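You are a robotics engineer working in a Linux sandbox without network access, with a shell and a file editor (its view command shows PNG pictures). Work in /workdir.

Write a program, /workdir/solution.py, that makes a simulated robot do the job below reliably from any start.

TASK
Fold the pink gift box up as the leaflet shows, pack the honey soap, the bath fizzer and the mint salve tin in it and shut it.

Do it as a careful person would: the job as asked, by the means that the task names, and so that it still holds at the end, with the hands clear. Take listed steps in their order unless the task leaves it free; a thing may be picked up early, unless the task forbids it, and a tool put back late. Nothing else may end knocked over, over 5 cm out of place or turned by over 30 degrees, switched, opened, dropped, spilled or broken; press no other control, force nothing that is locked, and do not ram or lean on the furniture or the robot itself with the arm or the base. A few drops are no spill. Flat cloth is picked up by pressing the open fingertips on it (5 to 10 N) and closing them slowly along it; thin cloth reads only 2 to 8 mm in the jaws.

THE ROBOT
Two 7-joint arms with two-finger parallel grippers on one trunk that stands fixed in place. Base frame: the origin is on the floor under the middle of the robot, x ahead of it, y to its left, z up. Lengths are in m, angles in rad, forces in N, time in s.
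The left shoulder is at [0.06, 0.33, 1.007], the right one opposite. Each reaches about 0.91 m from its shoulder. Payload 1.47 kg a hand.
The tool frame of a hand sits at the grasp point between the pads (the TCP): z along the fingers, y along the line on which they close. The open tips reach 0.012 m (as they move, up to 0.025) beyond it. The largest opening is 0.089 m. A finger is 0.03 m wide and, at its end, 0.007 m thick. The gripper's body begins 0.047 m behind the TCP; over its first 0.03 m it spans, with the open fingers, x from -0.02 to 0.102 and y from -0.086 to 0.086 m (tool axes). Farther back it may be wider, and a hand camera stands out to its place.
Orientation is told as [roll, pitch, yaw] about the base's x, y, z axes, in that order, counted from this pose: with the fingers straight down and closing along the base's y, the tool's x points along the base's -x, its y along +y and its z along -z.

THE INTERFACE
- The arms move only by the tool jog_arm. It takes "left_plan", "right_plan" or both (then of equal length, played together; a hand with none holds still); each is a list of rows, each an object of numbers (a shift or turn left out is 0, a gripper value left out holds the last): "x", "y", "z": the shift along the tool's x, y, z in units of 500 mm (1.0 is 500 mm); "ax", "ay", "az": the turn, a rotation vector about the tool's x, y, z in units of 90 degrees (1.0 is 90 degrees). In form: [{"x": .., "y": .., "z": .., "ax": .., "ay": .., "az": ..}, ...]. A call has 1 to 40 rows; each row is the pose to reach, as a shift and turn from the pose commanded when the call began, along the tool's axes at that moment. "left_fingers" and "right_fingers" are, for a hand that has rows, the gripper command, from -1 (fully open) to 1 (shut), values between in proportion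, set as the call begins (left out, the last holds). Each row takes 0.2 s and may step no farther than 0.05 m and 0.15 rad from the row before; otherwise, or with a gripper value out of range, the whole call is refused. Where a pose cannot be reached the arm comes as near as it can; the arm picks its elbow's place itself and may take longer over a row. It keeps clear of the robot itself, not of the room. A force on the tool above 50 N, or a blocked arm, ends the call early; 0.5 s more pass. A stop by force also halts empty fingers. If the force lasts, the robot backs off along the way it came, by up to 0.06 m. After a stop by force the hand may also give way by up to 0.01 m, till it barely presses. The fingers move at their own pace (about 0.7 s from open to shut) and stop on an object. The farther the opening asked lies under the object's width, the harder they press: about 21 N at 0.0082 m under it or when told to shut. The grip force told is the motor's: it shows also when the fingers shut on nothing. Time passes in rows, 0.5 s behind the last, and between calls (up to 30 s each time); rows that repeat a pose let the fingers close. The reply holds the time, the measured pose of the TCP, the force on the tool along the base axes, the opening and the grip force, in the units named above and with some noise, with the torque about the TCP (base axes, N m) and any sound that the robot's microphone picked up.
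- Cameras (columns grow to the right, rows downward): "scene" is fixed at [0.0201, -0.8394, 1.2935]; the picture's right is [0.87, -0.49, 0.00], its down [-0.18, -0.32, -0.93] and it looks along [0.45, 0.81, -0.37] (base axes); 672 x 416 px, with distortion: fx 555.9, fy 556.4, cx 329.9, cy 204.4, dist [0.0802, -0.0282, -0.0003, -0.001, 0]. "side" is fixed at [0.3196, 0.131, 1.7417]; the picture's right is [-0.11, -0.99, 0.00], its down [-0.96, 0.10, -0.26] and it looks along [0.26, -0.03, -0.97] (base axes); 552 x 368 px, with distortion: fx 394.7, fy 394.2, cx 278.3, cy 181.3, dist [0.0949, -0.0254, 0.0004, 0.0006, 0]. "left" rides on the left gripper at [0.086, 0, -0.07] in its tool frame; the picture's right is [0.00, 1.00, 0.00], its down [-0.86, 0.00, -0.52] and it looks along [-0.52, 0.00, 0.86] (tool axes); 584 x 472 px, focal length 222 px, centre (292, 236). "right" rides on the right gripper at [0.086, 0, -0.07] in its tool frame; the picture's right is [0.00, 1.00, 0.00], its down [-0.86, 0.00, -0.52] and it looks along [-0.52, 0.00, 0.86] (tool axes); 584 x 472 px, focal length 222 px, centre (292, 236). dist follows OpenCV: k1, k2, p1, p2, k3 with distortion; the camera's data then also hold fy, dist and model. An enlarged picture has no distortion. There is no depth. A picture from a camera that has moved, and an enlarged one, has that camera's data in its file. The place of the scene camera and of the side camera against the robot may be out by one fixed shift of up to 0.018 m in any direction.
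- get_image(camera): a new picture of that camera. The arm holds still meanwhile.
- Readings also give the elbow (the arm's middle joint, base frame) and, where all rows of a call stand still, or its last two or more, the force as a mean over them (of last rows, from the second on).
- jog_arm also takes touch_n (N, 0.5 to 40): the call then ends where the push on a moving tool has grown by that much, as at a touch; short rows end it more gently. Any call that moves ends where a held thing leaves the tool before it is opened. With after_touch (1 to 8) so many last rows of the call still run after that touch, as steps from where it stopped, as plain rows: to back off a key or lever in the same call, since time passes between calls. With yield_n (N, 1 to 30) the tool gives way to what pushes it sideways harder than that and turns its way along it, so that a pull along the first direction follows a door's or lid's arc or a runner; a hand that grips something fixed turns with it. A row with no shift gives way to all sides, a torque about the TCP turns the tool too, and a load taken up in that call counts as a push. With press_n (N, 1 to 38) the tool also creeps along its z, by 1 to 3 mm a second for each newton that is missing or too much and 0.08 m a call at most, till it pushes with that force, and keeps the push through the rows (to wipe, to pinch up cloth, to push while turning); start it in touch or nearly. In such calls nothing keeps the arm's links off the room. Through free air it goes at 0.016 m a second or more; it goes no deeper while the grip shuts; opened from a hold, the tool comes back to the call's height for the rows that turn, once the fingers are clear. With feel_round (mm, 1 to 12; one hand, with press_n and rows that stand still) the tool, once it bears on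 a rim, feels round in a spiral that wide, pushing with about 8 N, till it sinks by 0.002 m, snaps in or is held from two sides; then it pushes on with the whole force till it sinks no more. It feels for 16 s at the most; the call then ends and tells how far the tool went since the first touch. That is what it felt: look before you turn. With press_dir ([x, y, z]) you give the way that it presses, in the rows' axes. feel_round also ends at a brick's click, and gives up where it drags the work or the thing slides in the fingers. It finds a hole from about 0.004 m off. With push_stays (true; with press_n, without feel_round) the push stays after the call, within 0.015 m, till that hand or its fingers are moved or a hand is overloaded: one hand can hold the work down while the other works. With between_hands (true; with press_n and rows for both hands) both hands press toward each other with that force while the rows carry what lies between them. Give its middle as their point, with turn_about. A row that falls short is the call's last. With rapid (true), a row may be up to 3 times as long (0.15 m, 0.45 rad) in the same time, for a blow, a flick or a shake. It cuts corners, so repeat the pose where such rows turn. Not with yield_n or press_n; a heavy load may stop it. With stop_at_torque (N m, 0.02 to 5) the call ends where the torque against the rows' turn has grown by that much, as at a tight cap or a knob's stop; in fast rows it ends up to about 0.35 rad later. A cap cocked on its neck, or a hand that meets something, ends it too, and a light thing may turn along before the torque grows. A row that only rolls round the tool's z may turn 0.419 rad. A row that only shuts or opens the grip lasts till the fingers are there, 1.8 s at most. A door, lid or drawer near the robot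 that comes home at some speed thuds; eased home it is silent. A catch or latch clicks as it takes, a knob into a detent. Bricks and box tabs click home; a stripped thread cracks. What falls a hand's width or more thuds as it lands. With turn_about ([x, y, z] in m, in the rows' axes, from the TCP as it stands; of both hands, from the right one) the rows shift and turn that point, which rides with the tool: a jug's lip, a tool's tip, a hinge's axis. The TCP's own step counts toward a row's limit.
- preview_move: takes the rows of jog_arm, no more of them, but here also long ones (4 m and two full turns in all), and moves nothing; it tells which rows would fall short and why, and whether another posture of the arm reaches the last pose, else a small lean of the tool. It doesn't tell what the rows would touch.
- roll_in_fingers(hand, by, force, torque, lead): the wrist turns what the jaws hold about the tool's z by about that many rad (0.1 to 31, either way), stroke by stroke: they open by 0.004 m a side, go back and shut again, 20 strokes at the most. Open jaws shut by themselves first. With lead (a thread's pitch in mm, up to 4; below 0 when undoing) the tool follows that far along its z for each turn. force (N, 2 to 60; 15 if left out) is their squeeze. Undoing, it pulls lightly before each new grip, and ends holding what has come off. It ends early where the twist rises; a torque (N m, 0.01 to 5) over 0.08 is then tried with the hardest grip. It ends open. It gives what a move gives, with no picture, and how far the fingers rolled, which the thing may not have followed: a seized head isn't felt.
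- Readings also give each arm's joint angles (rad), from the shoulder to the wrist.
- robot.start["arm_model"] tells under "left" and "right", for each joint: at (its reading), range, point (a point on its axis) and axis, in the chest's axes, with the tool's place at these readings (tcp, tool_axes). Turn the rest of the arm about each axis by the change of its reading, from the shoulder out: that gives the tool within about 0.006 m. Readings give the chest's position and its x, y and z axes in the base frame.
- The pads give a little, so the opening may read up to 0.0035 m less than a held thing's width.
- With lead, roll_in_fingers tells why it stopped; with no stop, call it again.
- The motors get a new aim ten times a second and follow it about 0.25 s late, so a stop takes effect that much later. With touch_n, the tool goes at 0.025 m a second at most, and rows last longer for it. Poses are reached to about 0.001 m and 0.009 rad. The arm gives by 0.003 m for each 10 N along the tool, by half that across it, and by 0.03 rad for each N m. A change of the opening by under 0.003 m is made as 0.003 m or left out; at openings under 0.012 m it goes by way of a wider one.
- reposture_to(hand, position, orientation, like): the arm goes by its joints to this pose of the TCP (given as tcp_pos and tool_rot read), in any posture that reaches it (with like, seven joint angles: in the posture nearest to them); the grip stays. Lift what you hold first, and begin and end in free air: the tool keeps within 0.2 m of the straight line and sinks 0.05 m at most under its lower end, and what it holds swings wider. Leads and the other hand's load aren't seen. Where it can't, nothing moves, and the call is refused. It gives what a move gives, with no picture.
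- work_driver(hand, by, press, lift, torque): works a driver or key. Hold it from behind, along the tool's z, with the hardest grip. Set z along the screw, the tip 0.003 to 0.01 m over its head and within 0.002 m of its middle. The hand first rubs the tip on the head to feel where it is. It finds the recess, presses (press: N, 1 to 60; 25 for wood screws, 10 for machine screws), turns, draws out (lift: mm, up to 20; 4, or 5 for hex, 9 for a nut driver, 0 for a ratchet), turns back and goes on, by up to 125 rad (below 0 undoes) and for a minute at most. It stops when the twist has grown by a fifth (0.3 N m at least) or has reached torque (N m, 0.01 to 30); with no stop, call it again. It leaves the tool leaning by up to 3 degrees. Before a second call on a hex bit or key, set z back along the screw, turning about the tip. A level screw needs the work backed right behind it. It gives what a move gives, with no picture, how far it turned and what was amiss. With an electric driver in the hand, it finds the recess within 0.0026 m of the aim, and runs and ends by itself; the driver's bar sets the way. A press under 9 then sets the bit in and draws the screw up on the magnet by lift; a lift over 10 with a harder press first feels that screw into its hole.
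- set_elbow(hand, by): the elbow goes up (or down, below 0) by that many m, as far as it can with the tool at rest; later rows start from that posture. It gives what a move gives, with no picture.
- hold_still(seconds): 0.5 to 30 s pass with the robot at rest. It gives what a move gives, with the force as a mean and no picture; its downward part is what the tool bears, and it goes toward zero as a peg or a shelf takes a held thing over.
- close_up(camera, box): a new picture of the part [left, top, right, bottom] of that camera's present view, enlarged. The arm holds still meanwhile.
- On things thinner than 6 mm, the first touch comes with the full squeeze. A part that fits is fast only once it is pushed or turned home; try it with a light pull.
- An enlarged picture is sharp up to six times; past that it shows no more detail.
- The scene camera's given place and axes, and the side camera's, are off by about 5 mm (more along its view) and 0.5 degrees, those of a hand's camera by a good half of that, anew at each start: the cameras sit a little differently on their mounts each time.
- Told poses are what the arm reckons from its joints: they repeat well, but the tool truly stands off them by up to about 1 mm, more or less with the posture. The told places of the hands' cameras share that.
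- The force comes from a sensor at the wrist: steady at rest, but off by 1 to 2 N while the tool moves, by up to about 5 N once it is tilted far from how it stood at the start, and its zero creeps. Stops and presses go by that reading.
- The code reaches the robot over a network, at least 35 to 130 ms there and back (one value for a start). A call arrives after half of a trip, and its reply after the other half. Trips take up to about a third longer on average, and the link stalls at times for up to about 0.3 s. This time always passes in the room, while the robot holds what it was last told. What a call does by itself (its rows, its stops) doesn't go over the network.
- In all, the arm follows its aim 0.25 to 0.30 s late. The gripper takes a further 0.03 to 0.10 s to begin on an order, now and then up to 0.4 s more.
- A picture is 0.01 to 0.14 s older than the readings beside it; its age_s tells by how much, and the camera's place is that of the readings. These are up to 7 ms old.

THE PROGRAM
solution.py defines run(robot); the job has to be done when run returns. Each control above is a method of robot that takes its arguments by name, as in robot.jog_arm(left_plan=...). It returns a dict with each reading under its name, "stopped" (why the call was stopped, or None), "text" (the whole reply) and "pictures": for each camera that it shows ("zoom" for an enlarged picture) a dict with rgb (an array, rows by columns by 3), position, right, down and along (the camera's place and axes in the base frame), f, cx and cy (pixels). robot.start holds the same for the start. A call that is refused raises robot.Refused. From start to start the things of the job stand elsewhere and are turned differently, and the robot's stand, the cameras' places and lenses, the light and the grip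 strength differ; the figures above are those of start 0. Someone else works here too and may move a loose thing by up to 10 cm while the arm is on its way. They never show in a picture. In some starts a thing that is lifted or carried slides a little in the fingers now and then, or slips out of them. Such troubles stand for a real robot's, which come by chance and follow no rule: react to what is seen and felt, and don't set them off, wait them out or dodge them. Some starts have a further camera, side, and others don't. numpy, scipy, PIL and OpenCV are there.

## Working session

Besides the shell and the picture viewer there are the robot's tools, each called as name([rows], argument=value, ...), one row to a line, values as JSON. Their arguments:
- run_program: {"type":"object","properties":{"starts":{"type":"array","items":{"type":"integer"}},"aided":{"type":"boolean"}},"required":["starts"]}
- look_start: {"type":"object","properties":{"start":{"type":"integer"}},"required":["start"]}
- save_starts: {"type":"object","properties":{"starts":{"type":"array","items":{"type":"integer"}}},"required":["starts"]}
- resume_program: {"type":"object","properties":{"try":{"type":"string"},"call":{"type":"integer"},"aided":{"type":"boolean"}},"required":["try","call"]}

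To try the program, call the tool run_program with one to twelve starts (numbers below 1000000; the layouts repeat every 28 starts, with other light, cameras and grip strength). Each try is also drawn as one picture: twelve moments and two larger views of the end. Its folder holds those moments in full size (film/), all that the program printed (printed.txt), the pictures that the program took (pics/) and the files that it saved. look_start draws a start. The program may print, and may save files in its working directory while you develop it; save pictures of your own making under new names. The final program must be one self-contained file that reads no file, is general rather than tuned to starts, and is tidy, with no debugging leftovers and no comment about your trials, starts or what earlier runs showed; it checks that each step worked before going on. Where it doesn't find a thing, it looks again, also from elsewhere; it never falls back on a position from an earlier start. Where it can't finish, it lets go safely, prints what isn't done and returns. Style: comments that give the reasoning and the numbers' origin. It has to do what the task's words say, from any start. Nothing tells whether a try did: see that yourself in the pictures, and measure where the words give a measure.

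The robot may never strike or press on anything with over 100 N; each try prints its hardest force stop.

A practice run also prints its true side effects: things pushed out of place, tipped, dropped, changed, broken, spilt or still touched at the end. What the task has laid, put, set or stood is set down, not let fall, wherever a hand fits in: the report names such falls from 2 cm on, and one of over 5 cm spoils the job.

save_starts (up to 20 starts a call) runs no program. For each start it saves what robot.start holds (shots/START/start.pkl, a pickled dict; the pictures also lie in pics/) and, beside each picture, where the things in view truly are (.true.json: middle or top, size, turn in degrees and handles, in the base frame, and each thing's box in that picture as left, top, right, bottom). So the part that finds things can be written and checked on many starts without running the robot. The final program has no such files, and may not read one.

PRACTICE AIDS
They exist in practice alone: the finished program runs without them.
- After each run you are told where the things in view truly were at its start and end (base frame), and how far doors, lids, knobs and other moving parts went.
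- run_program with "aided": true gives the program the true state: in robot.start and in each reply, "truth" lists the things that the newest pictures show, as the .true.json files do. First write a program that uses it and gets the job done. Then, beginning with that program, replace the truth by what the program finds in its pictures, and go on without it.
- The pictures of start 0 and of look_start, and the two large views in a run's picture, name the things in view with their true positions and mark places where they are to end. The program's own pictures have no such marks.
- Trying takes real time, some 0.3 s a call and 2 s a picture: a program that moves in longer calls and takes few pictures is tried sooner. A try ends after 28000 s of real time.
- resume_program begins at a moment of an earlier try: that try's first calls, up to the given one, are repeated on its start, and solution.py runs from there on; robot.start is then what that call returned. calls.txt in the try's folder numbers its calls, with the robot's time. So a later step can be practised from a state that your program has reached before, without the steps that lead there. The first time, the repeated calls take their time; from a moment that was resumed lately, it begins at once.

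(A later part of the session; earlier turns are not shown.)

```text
truly, parts that move: pink gift box left side turns from 90 (shut) to 0 (open) degrees: -0 at the start, -0 to 146.4 on the way, 89.2 at the end; pink gift box left back ear turns from 90 (shut) to 0 (open) degrees: 0 at the start, -24.4 to 146.3 on the way, 89.5 at the end; pink gift box left front ear turns from 90 (shut) to 0 (open) degrees: -0 at the start, -24 to 145.9 on the way, 89.6 at the end; pink gift box back wall turns from 90 (shut) to 0 (open) degrees: -0 at the start, -1.9 to 90.5 on the way, 87.5 at the end; pink gift box front wall turns from 90 (shut) to 0 (open) degrees: -0 at the start, -0 to 90.6 on the way, 89.4 at the end; pink gift box left lid wing turns from 90 (shut) to 0 (open) degrees: 0 at the start, 0 to 148.1 on the way, 88.1 at the end; pink gift box wall top turns from 90 (shut) to 0 (open) degrees: -0 at the start, -0 to 98.4 on the way, 88.4 at the end; pink gift box lid turns from 90 (shut) to 0 (open) degrees: 0 at the start, -2.9 to 92.3 on the way, 92.3 at the end
Trouble: the right hand was stopped (stopped in row 4 (right hand): the held thing left the tool; the commanded pose is now the measured one). Letting go.
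The box is folded, packed and shut.

start 1136: the program ran to its end; ended at 1036 s after 497 calls; force stops 0; side effects: none; picture: runs/076_start1136/film.png
truly, at the start (base frame, m): pink gift box middle [0.566, 0.139, 0.741], turned 12.0 degrees; honey soap middle [0.52, -0.14, 0.75], turned 80.0 degrees; pink gift box inside top [0.566, 0.141, 0.743], turned 12.0 degrees; bath fizzer middle [0.673, -0.241, 0.75], turned -62.0 degrees; mint salve tin middle [0.627, -0.12, 0.749], turned 15.0 degrees; pink gift box left side middle [0.457, 0.117, 0.741], turned to 0.0 degrees (shut 90.0, open 0.0); pink gift box left front ear middle [0.479, 0.011, 0.741], turned to -0.0 degrees (shut 90.0, open 0.0); pink gift box left back ear middle [0.436, 0.22, 0.741], turned to 0.0 degrees (shut 90.0, open 0.0); pink gift box front wall middle [0.588, 0.035, 0.741], turned to -0.0 degrees (shut 90.0, open 0.0); pink gift box back wall middle [0.544, 0.243, 0.741], turned to -0.0 degrees (shut 90.0, open 0.0); pink gift box wall top middle [0.594, 0.008, 0.741], turned to -0.0 degrees (shut 90.0, open 0.0); pink gift box left lid wing middle [0.424, 0.325, 0.741], turned to 0.0 degrees (shut 90.0, open 0.0); pink gift box inner wall middle [0.599, -0.019, 0.741], turned to 0.0 degrees (shut 90.0, open 0.0); pink gift box lid middle [0.524, 0.342, 0.741], turned to 0.0 degrees (shut 90.0, open 0.0); pink gift box right side middle [0.675, 0.162, 0.741], turned to 0.0 degrees (shut 90.0, open 0.0)
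truly, at the end (base frame, m): pink gift box middle [0.517, 0.103, 0.741], turned 0.0 degrees; honey soap middle [0.48, 0.102, 0.753], turned 90.0 degrees; pink gift box inside top [0.517, 0.104, 0.743], turned 0.0 degrees; bath fizzer middle [0.551, 0.076, 0.753], turned -3.0 degrees; mint salve tin middle [0.551, 0.135, 0.753], turned 75.0 degrees; pink gift box left back ear middle [0.458, 0.181, 0.766], turned to 89.4 degrees (shut 90.0, open 0.0); pink gift box back wall middle [0.517, 0.185, 0.766], turned to 87.4 degrees (shut 90.0, open 0.0); pink gift box right back ear middle [0.576, 0.181, 0.766], turned to 89.4 degrees (shut 90.0, open 0.0); pink gift box lid middle [0.517, 0.11, 0.79], turned to 92.6 degrees (shut 90.0, open 0.0); pink gift box left lid wing middle [0.434, 0.107, 0.772], turned to 87.8 degrees (shut 90.0, open 0.0); pink gift box left side middle [0.43, 0.103, 0.766], turned to 89.5 degrees (shut 90.0, open 0.0); pink gift box right lid wing middle [0.599, 0.106, 0.772], turned to 87.8 degrees (shut 90.0, open 0.0); pink gift box wall top middle [0.516, 0.024, 0.79], turned to 91.4 degrees (shut 90.0, open 0.0); pink gift box right side middle [0.603, 0.102, 0.766], turned to 89.5 degrees (shut 90.0, open 0.0); pink gift box left front ear middle [0.459, 0.024, 0.766], turned to 89.6 degrees (shut 90.0, open 0.0); pink gift box front wall middle [0.516, 0.021, 0.766], turned to 89.4 degrees (shut 90.0, open 0.0)
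truly, parts that move: pink gift box left side turns from 90 (shut) to 0 (open) degrees: 0 at the start, 0 to 146 on the way, 89.5 at the end; pink gift box left front ear turns from 90 (shut) to 0 (open) degrees: -0 at the start, -22.8 to 146.3 on the way, 89.6 at the end; pink gift box left back ear turns from 90 (shut) to 0 (open) degrees: 0 at the start, -23.2 to 146.1 on the way, 89.4 at the end; pink gift box front wall turns from 90 (shut) to 0 (open) degrees: -0 at the start, -0 to 90.7 on the way, 89.4 at the end; pink gift box back wall turns from 90 (shut) to 0 (open) degrees: -0 at the start, -1.9 to 90.5 on the way, 87.4 at the end; pink gift box wall top turns from 90 (shut) to 0 (open) degrees: -0 at the start, -0 to 98 on the way, 91.4 at the end; pink gift box left lid wing turns from 90 (shut) to 0 (open) degrees: 0 at the start, 0 to 147.6 on the way, 87.8 at the end; pink gift box inner wall turns from 90 (shut) to 0 (open) degrees: 0 at the start, 0 to 109.5 on the way, 87.7 at the end
The box is folded, packed and shut.

start 1137: the program ran to its end; ended at 1106 s after 544 calls; force stops 0; side effects: none; picture: runs/076_start1137/film.png
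truly, at the start (base frame, m): pink gift box middle [0.568, 0.246, 0.741], turned 34.0 degrees; honey soap middle [0.515, 0.003, 0.75], turned -160.0 degrees; pink gift box inside top [0.567, 0.247, 0.743], turned 34.0 degrees; bath fizzer middle [0.721, 0.028, 0.75], turned 16.0 degrees; mint salve tin middle [0.644, -0.013, 0.749], turned -6.0 degrees; pink gift box left front ear middle [0.537, 0.094, 0.741], turned to -0.0 degrees (shut 90.0, open 0.0); pink gift box left back ear middle [0.417, 0.271, 0.741], turned to 0.0 degrees (shut 90.0, open 0.0); pink gift box left side middle [0.476, 0.183, 0.741], turned to 0.0 degrees (shut 90.0, open 0.0); pink gift box left lid wing middle [0.367, 0.363, 0.741], turned to 0.0 degrees (shut 90.0, open 0.0); pink gift box back wall middle [0.509, 0.334, 0.741], turned to -0.0 degrees (shut 90.0, open 0.0); pink gift box inner wall middle [0.659, 0.112, 0.741], turned to 0.0 degrees (shut 90.0, open 0.0); pink gift box wall top middle [0.644, 0.135, 0.741], turned to -0.0 degrees (shut 90.0, open 0.0); pink gift box lid middle [0.452, 0.417, 0.741], turned to 0.0 degrees (shut 90.0, open 0.0); pink gift box front wall middle [0.628, 0.158, 0.741], turned to -0.0 degrees (shut 90.0, open 0.0); pink gift box lid flap middle [0.398, 0.497, 0.741], turned to 0.0 degrees (shut 90.0, open 0.0); pink gift box right back ear middle [0.601, 0.395, 0.741], turned to 0.0 degrees (shut 90.0, open 0.0)
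truly, at the end (base frame, m): pink gift box middle [0.515, 0.101, 0.741], turned 0.0 degrees; honey soap middle [0.481, 0.096, 0.753], turned -90.0 degrees; pink gift box inside top [0.515, 0.102, 0.743], turned 0.0 degrees; bath fizzer middle [0.552, 0.072, 0.753], turned 91.0 degrees; mint salve tin middle [0.551, 0.131, 0.753], turned 70.0 degrees; pink gift box left back ear middle [0.456, 0.179, 0.766], turned to 89.5 degrees (shut 90.0, open 0.0); pink gift box back wall middle [0.515, 0.183, 0.766], turned to 88.5 degrees (shut 90.0, open 0.0); pink gift box right back ear middle [0.575, 0.179, 0.766], turned to 89.5 degrees (shut 90.0, open 0.0); pink gift box lid middle [0.515, 0.107, 0.791], turned to 91.5 degrees (shut 90.0, open 0.0); pink gift box left lid wing middle [0.433, 0.104, 0.772], turned to 87.8 degrees (shut 90.0, open 0.0); pink gift box left side middle [0.428, 0.101, 0.766], turned to 89.2 degrees (shut 90.0, open 0.0); pink gift box right lid wing middle [0.598, 0.104, 0.772], turned to 87.7 degrees (shut 90.0, open 0.0); pink gift box wall top middle [0.515, 0.022, 0.791], turned to 88.4 degrees (shut 90.0, open 0.0); pink gift box left front ear middle [0.458, 0.022, 0.766], turned to 89.6 degrees (shut 90.0, open 0.0); pink gift box right side middle [0.602, 0.101, 0.766], turned to 89.2 degrees (shut 90.0, open 0.0); pink gift box front wall middle [0.515, 0.019, 0.766], turned to 89.4 degrees (shut 90.0, open 0.0)
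truly, parts that move: pink gift box left front ear turns from 90 (shut) to 0 (open) degrees: -0 at the start, -24.3 to 146.5 on the way, 89.6 at the end; pink gift box left back ear turns from 90 (shut) to 0 (open) degrees: 0 at the start, -24.7 to 146.1 on the way, 89.5 at the end; pink gift box left side turns from 90 (shut) to 0 (open) degrees: 0 at the start, 0 to 146.5 on the way, 89.2 at the end; pink gift box left lid wing turns from 90 (shut) to 0 (open) degrees: 0 at the start, 0 to 147.7 on the way, 87.8 at the end; pink gift box back wall turns from 90 (shut) to 0 (open) degrees: -0 at the start, -1.9 to 90.5 on the way, 88.5 at the end; pink gift box inner wall turns from 90 (shut) to 0 (open) degrees: 0 at the start, -0.8 to 109.3 on the way, 90.8 at the end; pink gift box wall top turns from 90 (shut) to 0 (open) degrees: -0 at the start, -0 to 98.3 on the way, 88.4 at the end; pink gift box lid turns from 90 (shut) to 0 (open) degrees: 0 at the start, -3 to 91.5 on the way, 91.5 at the end
The box is folded, packed and shut.

start 1138: the program ran to its end; ended at 1008 s after 490 calls; force stops 0; side effects: none; picture: runs/076_start1138/film.png
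truly, at the start (base frame, m): pink gift box middle [0.592, 0.163, 0.741], turned -23.0 degrees; honey soap middle [0.675, -0.091, 0.75], turned 8.0 degrees; pink gift box inside top [0.592, 0.164, 0.743], turned -23.0 degrees; bath fizzer middle [0.528, -0.261, 0.75], turned -96.0 degrees; mint salve tin middle [0.775, -0.297, 0.749], turned 30.0 degrees; pink gift box left front ear middle [0.448, 0.107, 0.741], turned to -0.0 degrees (shut 90.0, open 0.0); pink gift box left side middle [0.489, 0.206, 0.741], turned to 0.0 degrees (shut 90.0, open 0.0); pink gift box front wall middle [0.55, 0.065, 0.741], turned to -0.0 degrees (shut 90.0, open 0.0); pink gift box wall top middle [0.539, 0.039, 0.741], turned to -0.0 degrees (shut 90.0, open 0.0); pink gift box inner wall middle [0.529, 0.014, 0.741], turned to 0.0 degrees (shut 90.0, open 0.0); pink gift box left back ear middle [0.531, 0.303, 0.741], turned to 0.0 degrees (shut 90.0, open 0.0); pink gift box right front ear middle [0.652, 0.02, 0.741], turned to -0.0 degrees (shut 90.0, open 0.0); pink gift box back wall middle [0.633, 0.26, 0.741], turned to -0.0 degrees (shut 90.0, open 0.0); pink gift box right side middle [0.694, 0.119, 0.741], turned to 0.0 degrees (shut 90.0, open 0.0); pink gift box right back ear middle [0.735, 0.217, 0.741], turned to 0.0 degrees (shut 90.0, open 0.0); pink gift box left lid wing middle [0.581, 0.396, 0.741], turned to 0.0 degrees (shut 90.0, open 0.0)
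truly, at the end (base frame, m): pink gift box middle [0.516, 0.103, 0.741], turned 0.0 degrees; honey soap middle [0.479, 0.1, 0.753], turned 90.0 degrees; pink gift box inside top [0.516, 0.105, 0.743], turned 0.0 degrees; bath fizzer middle [0.551, 0.077, 0.753], turned -36.0 degrees; mint salve tin middle [0.55, 0.133, 0.753], turned 90.0 degrees; pink gift box left back ear middle [0.456, 0.182, 0.766], turned to 89.5 degrees (shut 90.0, open 0.0); pink gift box back wall middle [0.516, 0.186, 0.766], turned to 87.4 degrees (shut 90.0, open 0.0); pink gift box right back ear middle [0.575, 0.182, 0.766], turned to 89.5 degrees (shut 90.0, open 0.0); pink gift box lid middle [0.516, 0.11, 0.791], turned to 92.0 degrees (shut 90.0, open 0.0); pink gift box left lid wing middle [0.433, 0.107, 0.772], turned to 88.0 degrees (shut 90.0, open 0.0); pink gift box left side middle [0.429, 0.103, 0.766], turned to 89.2 degrees (shut 90.0, open 0.0); pink gift box right lid wing middle [0.599, 0.107, 0.772], turned to 87.7 degrees (shut 90.0, open 0.0); pink gift box wall top middle [0.516, 0.025, 0.791], turned to 87.8 degrees (shut 90.0, open 0.0); pink gift box right side middle [0.603, 0.103, 0.766], turned to 89.2 degrees (shut 90.0, open 0.0); pink gift box left front ear middle [0.458, 0.025, 0.766], turned to 89.6 degrees (shut 90.0, open 0.0); pink gift box front wall middle [0.516, 0.021, 0.766], turned to 89.4 degrees (shut 90.0, open 0.0)
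truly, parts that move: pink gift box left front ear turns from 90 (shut) to 0 (open) degrees: -0 at the start, -23.9 to 146.6 on the way, 89.6 at the end; pink gift box left side turns from 90 (shut) to 0 (open) degrees: 0 at the start, 0 to 146.4 on the way, 89.2 at the end; pink gift box front wall turns from 90 (shut) to 0 (open) degrees: -0 at the start, -0.1 to 91.4 on the way, 89.4 at the end; pink gift box wall top turns from 90 (shut) to 0 (open) degrees: -0 at the start, -0 to 98.1 on the way, 87.8 at the end; pink gift box inner wall turns from 90 (shut) to 0 (open) degrees: 0 at the start, 0 to 109.6 on the way, 91.4 at the end; pink gift box left back ear turns from 90 (shut) to 0 (open) degrees: 0 at the start, -24.2 to 146.7 on the way, 89.5 at the end; pink gift box right front ear turns from 90 (shut) to 0 (open) degrees: -0 at the start, -25.2 to 146.4 on the way, 89.6 at the end; pink gift box back wall turns from 90 (shut) to 0 (open) degrees: -0 at the start, -1.9 to 90.5 on the way, 87.4 at the end
The box is folded, packed and shut.

start 1139: the program ran to its end; ended at 1034 s after 510 calls; force stops 0; side effects: none; picture: runs/076_start1139/film.png
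truly, at the start (base frame, m): pink gift box middle [0.529, 0.098, 0.741], turned 20.0 degrees; honey soap middle [0.581, -0.289, 0.75], turned 162.0 degrees; pink gift box inside top [0.528, 0.099, 0.743], turned 20.0 degrees; bath fizzer middle [0.541, -0.165, 0.75], turned -106.0 degrees; mint salve tin middle [0.716, -0.234, 0.749], turned 100.0 degrees; pink gift box left side middle [0.424, 0.06, 0.741], turned to 0.0 degrees (shut 90.0, open 0.0); pink gift box back wall middle [0.492, 0.198, 0.741], turned to -0.0 degrees (shut 90.0, open 0.0); pink gift box left back ear middle [0.388, 0.159, 0.741], turned to 0.0 degrees (shut 90.0, open 0.0); pink gift box front wall middle [0.565, -0.002, 0.741], turned to -0.0 degrees (shut 90.0, open 0.0); pink gift box left front ear middle [0.462, -0.041, 0.741], turned to -0.0 degrees (shut 90.0, open 0.0); pink gift box right side middle [0.633, 0.136, 0.741], turned to 0.0 degrees (shut 90.0, open 0.0); pink gift box wall top middle [0.575, -0.028, 0.741], turned to -0.0 degrees (shut 90.0, open 0.0); pink gift box right back ear middle [0.597, 0.235, 0.741], turned to 0.0 degrees (shut 90.0, open 0.0); pink gift box lid middle [0.458, 0.292, 0.741], turned to -0.0 degrees (shut 90.0, open 0.0); pink gift box inner wall middle [0.584, -0.054, 0.741], turned to -0.0 degrees (shut 90.0, open 0.0); pink gift box left lid wing middle [0.362, 0.261, 0.741], turned to 0.0 degrees (shut 90.0, open 0.0)
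truly, at the end (base frame, m): pink gift box middle [0.517, 0.101, 0.741], turned 0.0 degrees; honey soap middle [0.479, 0.099, 0.753], turned -90.0 degrees; pink gift box inside top [0.517, 0.102, 0.743], turned 0.0 degrees; bath fizzer middle [0.55, 0.076, 0.753], turned -31.0 degrees; mint salve tin middle [0.55, 0.133, 0.753], turned 160.0 degrees; pink gift box left back ear middle [0.458, 0.179, 0.766], turned to 89.5 degrees (shut 90.0, open 0.0); pink gift box back wall middle [0.517, 0.183, 0.766], turned to 87.6 degrees (shut 90.0, open 0.0); pink gift box right back ear middle [0.577, 0.179, 0.766], turned to 89.5 degrees (shut 90.0, open 0.0); pink gift box lid middle [0.517, 0.108, 0.791], turned to 92.0 degrees (shut 90.0, open 0.0); pink gift box left lid wing middle [0.435, 0.104, 0.772], turned to 87.8 degrees (shut 90.0, open 0.0); pink gift box left side middle [0.431, 0.101, 0.766], turned to 89.2 degrees (shut 90.0, open 0.0); pink gift box right lid wing middle [0.6, 0.104, 0.772], turned to 87.7 degrees (shut 90.0, open 0.0); pink gift box wall top middle [0.517, 0.022, 0.791], turned to 87.7 degrees (shut 90.0, open 0.0); pink gift box right side middle [0.604, 0.101, 0.766], turned to 89.2 degrees (shut 90.0, open 0.0); pink gift box left front ear middle [0.46, 0.022, 0.766], turned to 89.6 degrees (shut 90.0, open 0.0); pink gift box front wall middle [0.517, 0.019, 0.766], turned to 89.4 degrees (shut 90.0, open 0.0)
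truly, parts that move: pink gift box left side turns from 90 (shut) to 0 (open) degrees: 0 at the start, 0 to 146.2 on the way, 89.2 at the end; pink gift box back wall turns from 90 (shut) to 0 (open) degrees: -0 at the start, -1.9 to 90.5 on the way, 87.6 at the end; pink gift box left back ear turns from 90 (shut) to 0 (open) degrees: 0 at the start, -23.6 to 146.8 on the way, 89.5 at the end; pink gift box front wall turns from 90 (shut) to 0 (open) degrees: -0 at the start, -0 to 90.7 on the way, 89.4 at the end; pink gift box left front ear turns from 90 (shut) to 0 (open) degrees: -0 at the start, -23.2 to 147 on the way, 89.6 at the end; pink gift box right side turns from 90 (shut) to 0 (open) degrees: 0 at the start, 0 to 145.9 on the way, 89.2 at the end; pink gift box wall top turns from 90 (shut) to 0 (open) degrees: -0 at the start, -0 to 98.2 on the way, 87.7 at the end; pink gift box right back ear turns from 90 (shut) to 0 (open) degrees: 0 at the start, -22.8 to 145.7 on the way, 89.5 at the end
Trouble: the right hand was stopped (stopped in row 2 (right hand): the held thing left the tool; the commanded pose is now the measured one). Letting go.
The box is folded, packed and shut.

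start 1140: the program ran to its end; ended at 1067 s after 519 calls; force stops 0; side effects: none; picture: runs/076_start1140/film.png
truly, at the start (base frame, m): pink gift box middle [0.625, 0.191, 0.741], turned 56.0 degrees; honey soap middle [0.61, -0.262, 0.75], turned -15.0 degrees; pink gift box inside top [0.624, 0.192, 0.743], turned 56.0 degrees; bath fizzer middle [0.512, -0.127, 0.75], turned -163.0 degrees; mint salve tin middle [0.635, -0.094, 0.749], turned -40.0 degrees; pink gift box left lid wing middle [0.395, 0.225, 0.741], turned to 0.0 degrees (shut 90.0, open 0.0); pink gift box left back ear middle [0.476, 0.158, 0.741], turned to 0.0 degrees (shut 90.0, open 0.0); pink gift box lid middle [0.453, 0.307, 0.741], turned to -0.0 degrees (shut 90.0, open 0.0); pink gift box back wall middle [0.537, 0.25, 0.741], turned to -0.0 degrees (shut 90.0, open 0.0); pink gift box lid flap middle [0.373, 0.36, 0.741], turned to 0.0 degrees (shut 90.0, open 0.0); pink gift box left side middle [0.563, 0.099, 0.741], turned to 0.0 degrees (shut 90.0, open 0.0); pink gift box right lid wing middle [0.507, 0.392, 0.741], turned to 0.0 degrees (shut 90.0, open 0.0); pink gift box right back ear middle [0.6, 0.342, 0.741], turned to 0.0 degrees (shut 90.0, open 0.0); pink gift box right side middle [0.687, 0.283, 0.741], turned to 0.0 degrees (shut 90.0, open 0.0); pink gift box left front ear middle [0.653, 0.039, 0.741], turned to -0.0 degrees (shut 90.0, open 0.0)
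truly, at the end (base frame, m): pink gift box middle [0.516, 0.101, 0.741], turned 0.0 degrees; honey soap middle [0.481, 0.096, 0.753], turned 90.0 degrees; pink gift box inside top [0.516, 0.103, 0.743], turned 0.0 degrees; bath fizzer middle [0.553, 0.073, 0.753], turned -87.0 degrees; mint salve tin middle [0.553, 0.132, 0.753], turned 35.0 degrees; pink gift box left back ear middle [0.457, 0.18, 0.766], turned to 89.4 degrees (shut 90.0, open 0.0); pink gift box back wall middle [0.516, 0.184, 0.766], turned to 87.3 degrees (shut 90.0, open 0.0); pink gift box right back ear middle [0.575, 0.18, 0.766], turned to 89.4 degrees (shut 90.0, open 0.0); pink gift box lid middle [0.516, 0.109, 0.792], turned to 91.8 degrees (shut 90.0, open 0.0); pink gift box left lid wing middle [0.434, 0.105, 0.773], turned to 88.6 degrees (shut 90.0, open 0.0); pink gift box left side middle [0.429, 0.101, 0.766], turned to 89.2 degrees (shut 90.0, open 0.0); pink gift box right lid wing middle [0.599, 0.105, 0.773], turned to 87.7 degrees (shut 90.0, open 0.0); pink gift box wall top middle [0.516, 0.023, 0.791], turned to 89.1 degrees (shut 90.0, open 0.0); pink gift box right side middle [0.603, 0.101, 0.766], turned to 89.2 degrees (shut 90.0, open 0.0); pink gift box left front ear middle [0.458, 0.023, 0.766], turned to 89.6 degrees (shut 90.0, open 0.0); pink gift box front wall middle [0.516, 0.019, 0.766], turned to 89.4 degrees (shut 90.0, open 0.0)
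truly, parts that move: pink gift box left lid wing turns from 90 (shut) to 0 (open) degrees: 0 at the start, -0.1 to 148.8 on the way, 88.6 at the end; pink gift box left back ear turns from 90 (shut) to 0 (open) degrees: 0 at the start, -24.6 to 146.4 on the way, 89.4 at the end; pink gift box lid turns from 90 (shut) to 0 (open) degrees: -0 at the start, -2.6 to 91.8 on the way, 91.8 at the end; pink gift box back wall turns from 90 (shut) to 0 (open) degrees: -0 at the start, -1.9 to 90.5 on the way, 87.3 at the end; pink gift box lid flap turns from 90 (shut) to 0 (open) degrees: 0 at the start, -2.5 to 121.3 on the way, 87.7 at the end; pink gift box left side turns from 90 (shut) to 0 (open) degrees: 0 at the start, 0 to 146.5 on the way, 89.2 at the end; pink gift box right lid wing turns from 90 (shut) to 0 (open) degrees: 0 at the start, -0.2 to 147.1 on the way, 87.7 at the end; pink gift box right back ear turns from 90 (shut) to 0 (open) degrees: 0 at the start, -26.8 to 146.5 on the way, 89.4 at the end
The box is folded, packed and shut.

start 1141: the program ran to its end; ended at 1042 s after 521 calls; force stops 0; side effects: none; picture: runs/076_start1141/film.png
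truly, at the start (base frame, m): pink gift box middle [0.644, 0.172, 0.741], turned -12.0 degrees; honey soap middle [0.576, -0.08, 0.75], turned -40.0 degrees; pink gift box inside top [0.644, 0.174, 0.743], turned -12.0 degrees; bath fizzer middle [0.717, -0.033, 0.75], turned -143.0 degrees; mint salve tin middle [0.68, -0.135, 0.749], turned 132.0 degrees; pink gift box left side middle [0.535, 0.195, 0.741], turned to 0.0 degrees (shut 90.0, open 0.0); pink gift box left front ear middle [0.513, 0.09, 0.741], turned to -0.0 degrees (shut 90.0, open 0.0); pink gift box left back ear middle [0.557, 0.298, 0.741], turned to 0.0 degrees (shut 90.0, open 0.0); pink gift box front wall middle [0.622, 0.068, 0.741], turned to -0.0 degrees (shut 90.0, open 0.0); pink gift box wall top middle [0.616, 0.041, 0.741], turned to -0.0 degrees (shut 90.0, open 0.0); pink gift box back wall middle [0.666, 0.276, 0.741], turned to -0.0 degrees (shut 90.0, open 0.0); pink gift box left lid wing middle [0.589, 0.399, 0.741], turned to 0.0 degrees (shut 90.0, open 0.0); pink gift box inner wall middle [0.611, 0.014, 0.741], turned to 0.0 degrees (shut 90.0, open 0.0); pink gift box lid middle [0.687, 0.375, 0.741], turned to 0.0 degrees (shut 90.0, open 0.0); pink gift box right side middle [0.753, 0.149, 0.741], turned to 0.0 degrees (shut 90.0, open 0.0)
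truly, at the end (base frame, m): pink gift box middle [0.563, 0.1, 0.741], turned 0.0 degrees; honey soap middle [0.527, 0.097, 0.753], turned 90.0 degrees; pink gift box inside top [0.563, 0.102, 0.743], turned 0.0 degrees; bath fizzer middle [0.599, 0.072, 0.753], turned -65.0 degrees; mint salve tin middle [0.599, 0.129, 0.753], turned -153.0 degrees; pink gift box left back ear middle [0.504, 0.178, 0.766], turned to 89.4 degrees (shut 90.0, open 0.0); pink gift box back wall middle [0.563, 0.183, 0.766], turned to 87.3 degrees (shut 90.0, open 0.0); pink gift box right back ear middle [0.623, 0.179, 0.766], turned to 89.4 degrees (shut 90.0, open 0.0); pink gift box left lid wing middle [0.481, 0.104, 0.773], turned to 88.2 degrees (shut 90.0, open 0.0); pink gift box lid middle [0.563, 0.107, 0.792], turned to 91.8 degrees (shut 90.0, open 0.0); pink gift box left side middle [0.476, 0.1, 0.766], turned to 89.2 degrees (shut 90.0, open 0.0); pink gift box left front ear middle [0.506, 0.022, 0.766], turned to 89.6 degrees (shut 90.0, open 0.0); pink gift box wall top middle [0.563, 0.021, 0.791], turned to 87.4 degrees (shut 90.0, open 0.0)
truly, parts that move: pink gift box left side turns from 90 (shut) to 0 (open) degrees: 0 at the start, 0 to 146.2 on the way, 89.2 at the end; pink gift box left front ear turns from 90 (shut) to 0 (open) degrees: -0 at the start, -23.4 to 146 on the way, 89.6 at the end; pink gift box left back ear turns from 90 (shut) to 0 (open) degrees: 0 at the start, -23.8 to 146.7 on the way, 89.4 at the end; pink gift box front wall turns from 90 (shut) to 0 (open) degrees: -0 at the start, -0 to 90.7 on the way, 89.4 at the end; pink gift box wall top turns from 90 (shut) to 0 (open) degrees: -0 at the start, -0 to 97.6 on the way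, 87.4 at the end; pink gift box back wall turns from 90 (shut) to 0 (open) degrees: -0 at the start, -1.8 to 90.5 on the way, 87.3 at the end; pink gift box left lid wing turns from 90 (shut) to 0 (open) degrees: 0 at the start, 0 to 148.3 on the way, 88.2 at the end; pink gift box inner wall turns from 90 (shut) to 0 (open) degrees: 0 at the start, 0 to 109.4 on the way, 91.7 at the end
The box is folded, packed and shut.

start 1142: the program ran to its end; ended at 1017 s after 479 calls; force stops 0; side effects: none; picture: runs/076_start1142/film.png
truly, at the start (base frame, m): pink gift box middle [0.523, 0.077, 0.741], turned 44.0 degrees; honey soap middle [0.507, -0.35, 0.75], turned -22.0 degrees; pink gift box inside top [0.522, 0.078, 0.743], turned 44.0 degrees; bath fizzer middle [0.742, -0.081, 0.75], turned 164.0 degrees; mint salve tin middle [0.697, -0.313, 0.749], turned 92.0 degrees; pink gift box left back ear middle [0.37, 0.076, 0.741], turned to 0.0 degrees (shut 90.0, open 0.0); pink gift box left lid wing middle [0.305, 0.159, 0.741], turned to 0.0 degrees (shut 90.0, open 0.0); pink gift box back wall middle [0.45, 0.154, 0.741], turned to -0.0 degrees (shut 90.0, open 0.0); pink gift box lid middle [0.38, 0.226, 0.741], turned to -0.0 degrees (shut 90.0, open 0.0); pink gift box left side middle [0.443, 0.0, 0.741], turned to 0.0 degrees (shut 90.0, open 0.0); pink gift box lid flap middle [0.313, 0.296, 0.741], turned to 0.0 degrees (shut 90.0, open 0.0); pink gift box right back ear middle [0.53, 0.23, 0.741], turned to 0.0 degrees (shut 90.0, open 0.0); pink gift box right lid wing middle [0.45, 0.299, 0.741], turned to 0.0 degrees (shut 90.0, open 0.0); pink gift box right side middle [0.603, 0.154, 0.741], turned to -0.0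 degrees (shut 90.0, open 0.0); pink gift box left front ear middle [0.518, -0.077, 0.741], turned to -0.0 degrees (shut 90.0, open 0.0); pink gift box front wall middle [0.597, 0.001, 0.741], turned to -0.0 degrees (shut 90.0, open 0.0)
truly, at the end (base frame, m): pink gift box middle [0.514, 0.102, 0.741], turned 0.0 degrees; honey soap middle [0.479, 0.099, 0.753], turned 90.0 degrees; pink gift box inside top [0.514, 0.104, 0.743], turned 0.0 degrees; bath fizzer middle [0.55, 0.076, 0.753], turned -135.0 degrees; mint salve tin middle [0.55, 0.133, 0.753], turned 152.0 degrees; pink gift box left back ear middle [0.455, 0.18, 0.766], turned to 89.4 degrees (shut 90.0, open 0.0); pink gift box back wall middle [0.514, 0.185, 0.766], turned to 87.5 degrees (shut 90.0, open 0.0); pink gift box right back ear middle [0.573, 0.181, 0.766], turned to 89.4 degrees (shut 90.0, open 0.0); pink gift box lid middle [0.514, 0.109, 0.79], turned to 92.5 degrees (shut 90.0, open 0.0); pink gift box left lid wing middle [0.432, 0.106, 0.772], turned to 88.1 degrees (shut 90.0, open 0.0); pink gift box left side middle [0.427, 0.102, 0.766], turned to 89.2 degrees (shut 90.0, open 0.0); pink gift box right lid wing middle [0.597, 0.106, 0.772], turned to 87.7 degrees (shut 90.0, open 0.0); pink gift box right side middle [0.601, 0.102, 0.766], turned to 89.2 degrees (shut 90.0, open 0.0); pink gift box wall top middle [0.514, 0.023, 0.791], turned to 89.0 degrees (shut 90.0, open 0.0); pink gift box left front ear middle [0.457, 0.023, 0.766], turned to 89.6 degrees (shut 90.0, open 0.0); pink gift box front wall middle [0.514, 0.02, 0.766], turned to 89.4 degrees (shut 90.0, open 0.0)
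truly, parts that move: pink gift box left back ear turns from 90 (shut) to 0 (open) degrees: 0 at the start, -25.1 to 146.6 on the way, 89.4 at the end; pink gift box left lid wing turns from 90 (shut) to 0 (open) degrees: 0 at the start, 0 to 148.1 on the way, 88.1 at the end; pink gift box back wall turns from 90 (shut) to 0 (open) degrees: -0 at the start, -1.9 to 90.5 on the way, 87.5 at the end; pink gift box lid turns from 90 (shut) to 0 (open) degrees: -0 at the start, -2.7 to 92.5 on the way, 92.5 at the end; pink gift box left side turns from 90 (shut) to 0 (open) degrees: 0 at the start, 0 to 146.7 on the way, 89.2 at the end; pink gift box lid flap turns from 90 (shut) to 0 (open) degrees: 0 at the start, -2.8 to 121.6 on the way, 87.1 at the end; pink gift box right back ear turns from 90 (shut) to 0 (open) degrees: 0 at the start, -24.1 to 146.2 on the way, 89.4 at the end; pink gift box right lid wing turns from 90 (shut) to 0 (open) degrees: 0 at the start, -0.1 to 146.8 on the way, 87.7 at the end
The box is folded, packed and shut.

start 1143: the program ran to its end; ended at 1054 s after 505 calls; force stops 0; side effects: none; picture: runs/076_start1143/film.png
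truly, at the start (base frame, m): pink gift box middle [0.588, 0.177, 0.741], turned -9.0 degrees; honey soap middle [0.439, -0.063, 0.75], turned 56.0 degrees; pink gift box inside top [0.588, 0.179, 0.743], turned -9.0 degrees; bath fizzer middle [0.521, -0.196, 0.75], turned -8.0 degrees; mint salve tin middle [0.562, -0.119, 0.749], turned 64.0 degrees; pink gift box left side middle [0.478, 0.195, 0.741], turned to 0.0 degrees (shut 90.0, open 0.0); pink gift box left back ear middle [0.495, 0.299, 0.741], turned to 0.0 degrees (shut 90.0, open 0.0); pink gift box left front ear middle [0.462, 0.089, 0.741], turned to -0.0 degrees (shut 90.0, open 0.0); pink gift box back wall middle [0.605, 0.282, 0.741], turned to -0.0 degrees (shut 90.0, open 0.0); pink gift box front wall middle [0.572, 0.072, 0.741], turned to -0.0 degrees (shut 90.0, open 0.0); pink gift box wall top middle [0.567, 0.045, 0.741], turned to -0.0 degrees (shut 90.0, open 0.0); pink gift box left lid wing middle [0.521, 0.401, 0.741], turned to 0.0 degrees (shut 90.0, open 0.0); pink gift box inner wall middle [0.563, 0.018, 0.741], turned to 0.0 degrees (shut 90.0, open 0.0); pink gift box lid middle [0.62, 0.382, 0.741], turned to 0.0 degrees (shut 90.0, open 0.0); pink gift box right side middle [0.698, 0.16, 0.741], turned to 0.0 degrees (shut 90.0, open 0.0); pink gift box right back ear middle [0.714, 0.265, 0.741], turned to 0.0 degrees (shut 90.0, open 0.0)
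truly, at the end (base frame, m): pink gift box middle [0.515, 0.103, 0.741], turned 0.0 degrees; honey soap middle [0.48, 0.099, 0.753], turned 90.0 degrees; pink gift box inside top [0.515, 0.105, 0.743], turned 0.0 degrees; bath fizzer middle [0.551, 0.074, 0.753], turned 51.0 degrees; mint salve tin middle [0.551, 0.132, 0.753], turned 139.0 degrees; pink gift box left back ear middle [0.456, 0.181, 0.766], turned to 89.4 degrees (shut 90.0, open 0.0); pink gift box back wall middle [0.515, 0.186, 0.766], turned to 87.5 degrees (shut 90.0, open 0.0); pink gift box right back ear middle [0.574, 0.181, 0.766], turned to 89.4 degrees (shut 90.0, open 0.0); pink gift box lid middle [0.515, 0.11, 0.791], turned to 92.3 degrees (shut 90.0, open 0.0); pink gift box left lid wing middle [0.432, 0.107, 0.772], turned to 87.8 degrees (shut 90.0, open 0.0); pink gift box left side middle [0.428, 0.103, 0.766], turned to 89.2 degrees (shut 90.0, open 0.0); pink gift box right lid wing middle [0.598, 0.107, 0.772], turned to 87.7 degrees (shut 90.0, open 0.0); pink gift box wall top middle [0.515, 0.024, 0.791], turned to 86.9 degrees (shut 90.0, open 0.0); pink gift box right side middle [0.602, 0.103, 0.766], turned to 89.2 degrees (shut 90.0, open 0.0); pink gift box left front ear middle [0.457, 0.025, 0.766], turned to 89.6 degrees (shut 90.0, open 0.0); pink gift box front wall middle [0.515, 0.021, 0.766], turned to 89.4 degrees (shut 90.0, open 0.0)
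truly, parts that move: pink gift box left side turns from 90 (shut) to 0 (open) degrees: 0 at the start, 0 to 146.2 on the way, 89.2 at the end; pink gift box left back ear turns from 90 (shut) to 0 (open) degrees: 0 at the start, -23.7 to 145.8 on the way, 89.4 at the end; pink gift box left front ear turns from 90 (shut) to 0 (open) degrees: -0 at the start, -23.3 to 146.1 on the way, 89.6 at the end; pink gift box back wall turns from 90 (shut) to 0 (open) degrees: -0 at the start, -1.9 to 90.5 on the way, 87.5 at the end; pink gift box front wall turns from 90 (shut) to 0 (open) degrees: -0 at the start, -0 to 91.6 on the way, 89.4 at the end; pink gift box wall top turns from 90 (shut) to 0 (open) degrees: -0 at the start, -0 to 95.2 on the way, 86.9 at the end; pink gift box left lid wing turns from 90 (shut) to 0 (open) degrees: 0 at the start, 0 to 147.6 on the way, 87.8 at the end; pink gift box inner wall turns from 90 (shut) to 0 (open) degrees: 0 at the start, 0 to 109.7 on the way, 92.3 at the end
The box is folded, packed and shut.

start 1144: the program ran to its end; ended at 1225 s after 617 calls; force stops 0; side effects: none; picture: runs/076_start1144/film.png
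truly, at the start (base frame, m): pink gift box middle [0.675, 0.1, 0.741], turned 20.0 degrees; honey soap middle [0.575, -0.22, 0.75], turned 106.0 degrees; pink gift box inside top [0.674, 0.102, 0.743], turned 20.0 degrees; bath fizzer middle [0.752, -0.244, 0.75], turned -11.0 degrees; mint salve tin middle [0.539, -0.1, 0.749], turned 161.0 degrees; pink gift box back wall middle [0.639, 0.2, 0.741], turned to -0.0 degrees (shut 90.0, open 0.0); pink gift box lid middle [0.605, 0.295, 0.741], turned to 0.0 degrees (shut 90.0, open 0.0); pink gift box left lid wing middle [0.509, 0.264, 0.741], turned to 0.0 degrees (shut 90.0, open 0.0); pink gift box left back ear middle [0.535, 0.162, 0.741], turned to 0.0 degrees (shut 90.0, open 0.0); pink gift box right lid wing middle [0.699, 0.332, 0.741], turned to 0.0 degrees (shut 90.0, open 0.0); pink gift box lid flap middle [0.572, 0.386, 0.741], turned to 0.0 degrees (shut 90.0, open 0.0); pink gift box right back ear middle [0.744, 0.237, 0.741], turned to 0.0 degrees (shut 90.0, open 0.0); pink gift box left side middle [0.57, 0.063, 0.741], turned to 0.0 degrees (shut 90.0, open 0.0); pink gift box right side middle [0.779, 0.138, 0.741], turned to 0.0 degrees (shut 90.0, open 0.0); pink gift box front wall middle [0.71, 0.0, 0.741], turned to -0.0 degrees (shut 90.0, open 0.0); pink gift box left front ear middle [0.606, -0.038, 0.741], turned to -0.0 degrees (shut 90.0, open 0.0)
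truly, at the end (base frame, m): pink gift box middle [0.565, 0.103, 0.741], turned 0.0 degrees; honey soap middle [0.531, 0.102, 0.753], turned 90.0 degrees; pink gift box inside top [0.565, 0.105, 0.743], turned 0.0 degrees; bath fizzer middle [0.602, 0.077, 0.753], turned 48.0 degrees; mint salve tin middle [0.601, 0.133, 0.753], turned -123.0 degrees; pink gift box left back ear middle [0.506, 0.182, 0.766], turned to 89.4 degrees (shut 90.0, open 0.0); pink gift box back wall middle [0.565, 0.186, 0.766], turned to 87.6 degrees (shut 90.0, open 0.0); pink gift box right back ear middle [0.624, 0.182, 0.766], turned to 89.4 degrees (shut 90.0, open 0.0); pink gift box left lid wing middle [0.482, 0.107, 0.772], turned to 87.7 degrees (shut 90.0, open 0.0); pink gift box left side middle [0.478, 0.103, 0.766], turned to 89.2 degrees (shut 90.0, open 0.0); pink gift box lid middle [0.565, 0.11, 0.791], turned to 92.1 degrees (shut 90.0, open 0.0); pink gift box left front ear middle [0.508, 0.025, 0.766], turned to 89.6 degrees (shut 90.0, open 0.0); pink gift box wall top middle [0.566, 0.025, 0.791], turned to 89.0 degrees (shut 90.0, open 0.0)
truly, parts that move: pink gift box back wall turns from 90 (shut) to 0 (open) degrees: -0 at the start, -1.9 to 90.5 on the way, 87.6 at the end; pink gift box lid turns from 90 (shut) to 0 (open) degrees: 0 at the start, -2.5 to 92.1 on the way, 92.1 at the end; pink gift box left lid wing turns from 90 (shut) to 0 (open) degrees: 0 at the start, 0 to 147.3 on the way, 87.7 at the end; pink gift box left back ear turns from 90 (shut) to 0 (open) degrees: 0 at the start, -25 to 146.2 on the way, 89.4 at the end; pink gift box right lid wing turns from 90 (shut) to 0 (open) degrees: 0 at the start, -0.2 to 147 on the way,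 87.7 at the end; pink gift box lid flap turns from 90 (shut) to 0 (open) degrees: 0 at the start, -2.4 to 122 on the way, 87.5 at the end; pink gift box right back ear turns from 90 (shut) to 0 (open) degrees: 0 at the start, -24.6 to 146 on the way, 89.4 at the end; pink gift box left side turns from 90 (shut) to 0 (open) degrees: 0 at the start, 0 to 146.7 on the way, 89.2 at the end
Trouble: an ear does not stay in. Letting go.
Trouble: the box is not where it was. Letting go.
Trouble: the right hand was stopped (stopped in row 3 (right hand): the held thing left the tool; the commanded pose is now the measured one). Letting go.
The box is folded, packed and shut.
```

```bash
cd /workdir; cmp solution.py dev/bak/solution_076.py && echo same; cat runs/076_start1144/printed.txt; ls runs/076_start1144 ; ls runs/076_start1144/pics | tr '\n' ' '; grep -n get_image runs/076_start1144/calls.txt | tr '\n' ';' | cut -c1-2500
```

```text
same
Trouble: an ear does not stay in. Letting go.
Trouble: the box is not where it was. Letting go.
Trouble: the right hand was stopped (stopped in row 3 (right hand): the held thing left the tool; the commanded pose is now the measured one). Letting go.
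The box is folded, packed and shut.
calls.txt
film
film.png
pics
printed.txt
solution.py
000_left.json 000_left.png 000_right.json 000_right.png 000_scene.json 000_scene.png 000_side.json 000_side.png 005_left.json 005_left.png 006_right.json 006_right.png 010_left.json 010_left.png 011_right.json 011_right.png 015_left.json 015_left.png 025_left.json 025_left.png 032_right.json 032_right.png 048_left.json 048_left.png 058_left.json 058_left.png 061_left.json 061_left.png 063_left.json 063_left.png 066_left.json 066_left.png 071_right.json 071_right.png 073_right.json 073_right.png 076_right.json 076_right.png 081_right.json 081_right.png 092_right.json 092_right.png 141_left.json 141_left.png 155_left.json 155_left.png 158_left.json 158_left.png 166_left.json 166_left.png 201_left.json 201_left.png 211_right.json 211_right.png 221_right.json 221_right.png 233_left.json 233_left.png 242_right.json 242_right.png 253_right.json 253_right.png 266_left.json 266_left.png 270_left.json 270_left.png 278_left.json 278_left.png 289_right.json 289_right.png 299_right.json 299_right.png 302_right.json 302_right.png 312_right.json 312_right.png 321_left.json 321_left.png 330_left.json 330_left.png 341_right.json 341_right.png 370_right.json 370_right.png 386_right.json 386_right.png 424_right.json 424_right.png 430_left.json 430_left.png 440_left.json 440_left.png 443_left.json 443_left.png 452_left.json 452_left.png 458_right.json 458_right.png 478_left.json 478_left.png 492_left.json 492_left.png 507_left.json 507_left.png 521_left.json 521_left.png 536_left.json 536_left.png 551_left.json 551_left.png 558_right.json 558_right.png 561_right.json 561_right.png 569_right.json 569_right.png 572_right.json 572_right.png 584_left.json 584_left.png 587_right.json 587_right.png 590_right.json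 590_right.png 604_right.json 604_right.png 608_right.json 608_right.png 623_right.json 623_right.png 627_right.json 627_right.png 641_right.json 641_right.png 643_right.json 643_right.png 676_left.json 676_left.png 3:3 11.6 s get_image;4:4 11.7 s get_image;7:7 20.1 s get_image;8:8 20.2 s get_image;11:11 26.9 s get_image;19:19 39.6 s get_image;24:24 48.5 s get_image;37:37 69.1 s get_image;45:45 83.2 s get_image;47:47 85.8 s get_image;49:49 88.5 s get_image;51:51 91.0 s get_image;55:55 97.9 s get_image;57:57 101.1 s get_image;59:59 103.6 s get_image;63:63 110.7 s get_image;72:72 126.5 s get_image;112:112 214.5 s get_image;124:124 245.5 s get_image;127:127 248.6 s get_image;134:134 260.6 s get_image;165:165 328.0 s get_image;174:174 345.2 s get_image;183:183 371.1 s get_image;194:194 387.4 s get_image;203:203 404.6 s get_image;212:212 432.7 s get_image;224:224 451.2 s get_image;228:228 459.3 s get_image;236:236 469.4 s get_image;246:246 489.9 s get_image;255:255 516.7 s get_image;258:258 521.5 s get_image;267:267 547.2 s get_image;276:276 558.0 s get_image;284:284 567.8 s get_image;295:295 587.5 s get_image;322:322 641.9 s get_image;337:337 674.6 s get_image;373:373 737.1 s get_image;379:379 749.0 s get_image;388:388 774.8 s get_image;391:391 779.7 s get_image;400:400 805.5 s get_image;406:406 813.7 s get_image;424:424 860.5 s get_image;438:438 890.5 s get_image;452:452 923.4 s get_image;466:466 956.1 s get_image;480:480 990.3 s get_image;494:494 1024.1 s get_image;501:501 1034.3 s get_image;504:504 1039.5 s get_image;512:512 1050.6 s get_image;515:515 1054.5 s get_image;526:526 1070.3 s get_image;529:529 1075.1 s get_image;532:532 1081.1 s get_image;546:546 1104.3 s get_image;550:550 1108.6 s get_image;564:564 1133.5 s get_image;568:568 1138.0 s get_image;582:582 1162.4 s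 get_image;584:584 1163.9 s get_image;616:616 1221.8 s get_image;
```

View /workdir/runs/076_start1144/film.png

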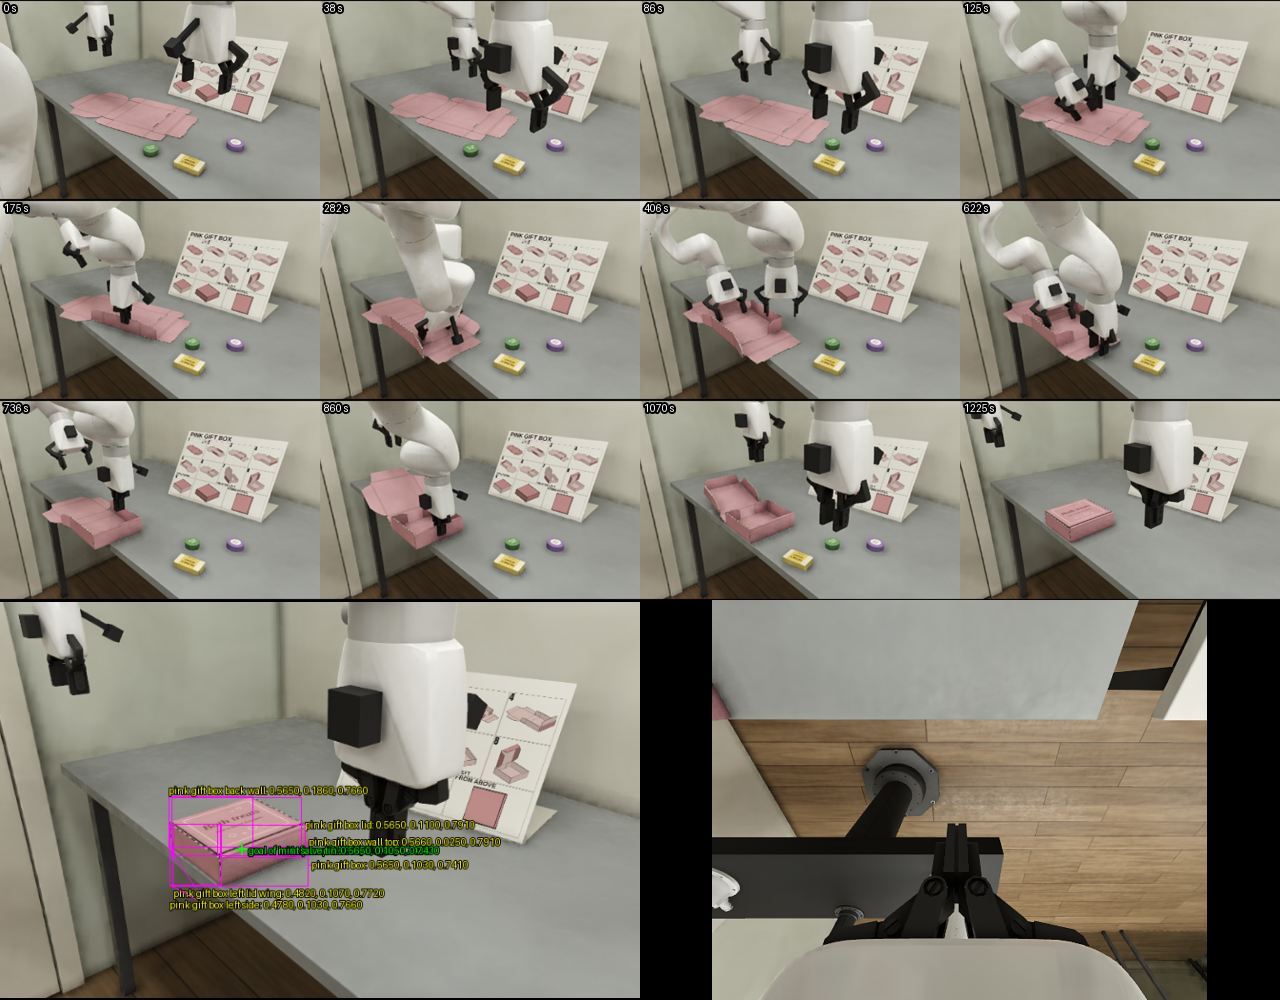

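```bash
cd /workdir && cmp solution.py dev/bak/solution_076.py && echo same && wc -l solution.py && python3 -m py_compile solution.py && grep -nE "open\(|pickle|truth|imwrite|\.save\(|import " solution.py; for s in 1135 1139 1144; do echo "== $s"; ls runs/076_start$s; cat runs/076_start$s/printed.txt | head -60; done
```

```text
same
1966 solution.py
18:import re
19:from contextlib import suppress
21:import cv2
22:import numpy as np
23:from scipy.spatial.transform import Rotation
== 1135
calls.txt
film
film.png
pics
printed.txt
solution.py
Trouble: the right hand was stopped (stopped in row 4 (right hand): the held thing left the tool; the commanded pose is now the measured one). Letting go.
The box is folded, packed and shut.
== 1139
calls.txt
film
film.png
pics
printed.txt
solution.py
Trouble: the right hand was stopped (stopped in row 2 (right hand): the held thing left the tool; the commanded pose is now the measured one). Letting go.
The box is folded, packed and shut.
== 1144
calls.txt
film
film.png
pics
printed.txt
solution.py
Trouble: an ear does not stay in. Letting go.
Trouble: the box is not where it was. Letting go.
Trouble: the right hand was stopped (stopped in row 3 (right hand): the held thing left the tool; the commanded pose is now the measured one). Letting go.
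The box is folded, packed and shut.
```

```bash
cd /workdir && for s in 1135 1139 1144; do echo "== $s"; wc -l runs/076_start$s/calls.txt; grep -n -i -B4 -A4 "left the tool" runs/076_start$s/calls.txt | cut -c1-220; tail -1 runs/076_start$s/calls.txt | cut -c1-200; done; ls runs | grep -oE "start11[4-6][0-9]" | sort -u | tr '\n' ' '
```

```text
== 1135
519 runs/076_start1135/calls.txt
519 1060.3 s reposture_to
== 1139
510 runs/076_start1139/calls.txt
510 1033.8 s reposture_to
== 1144
617 runs/076_start1144/calls.txt
617 1225.2 s reposture_to
start1140 start1141 start1142 start1143 start1144 
```

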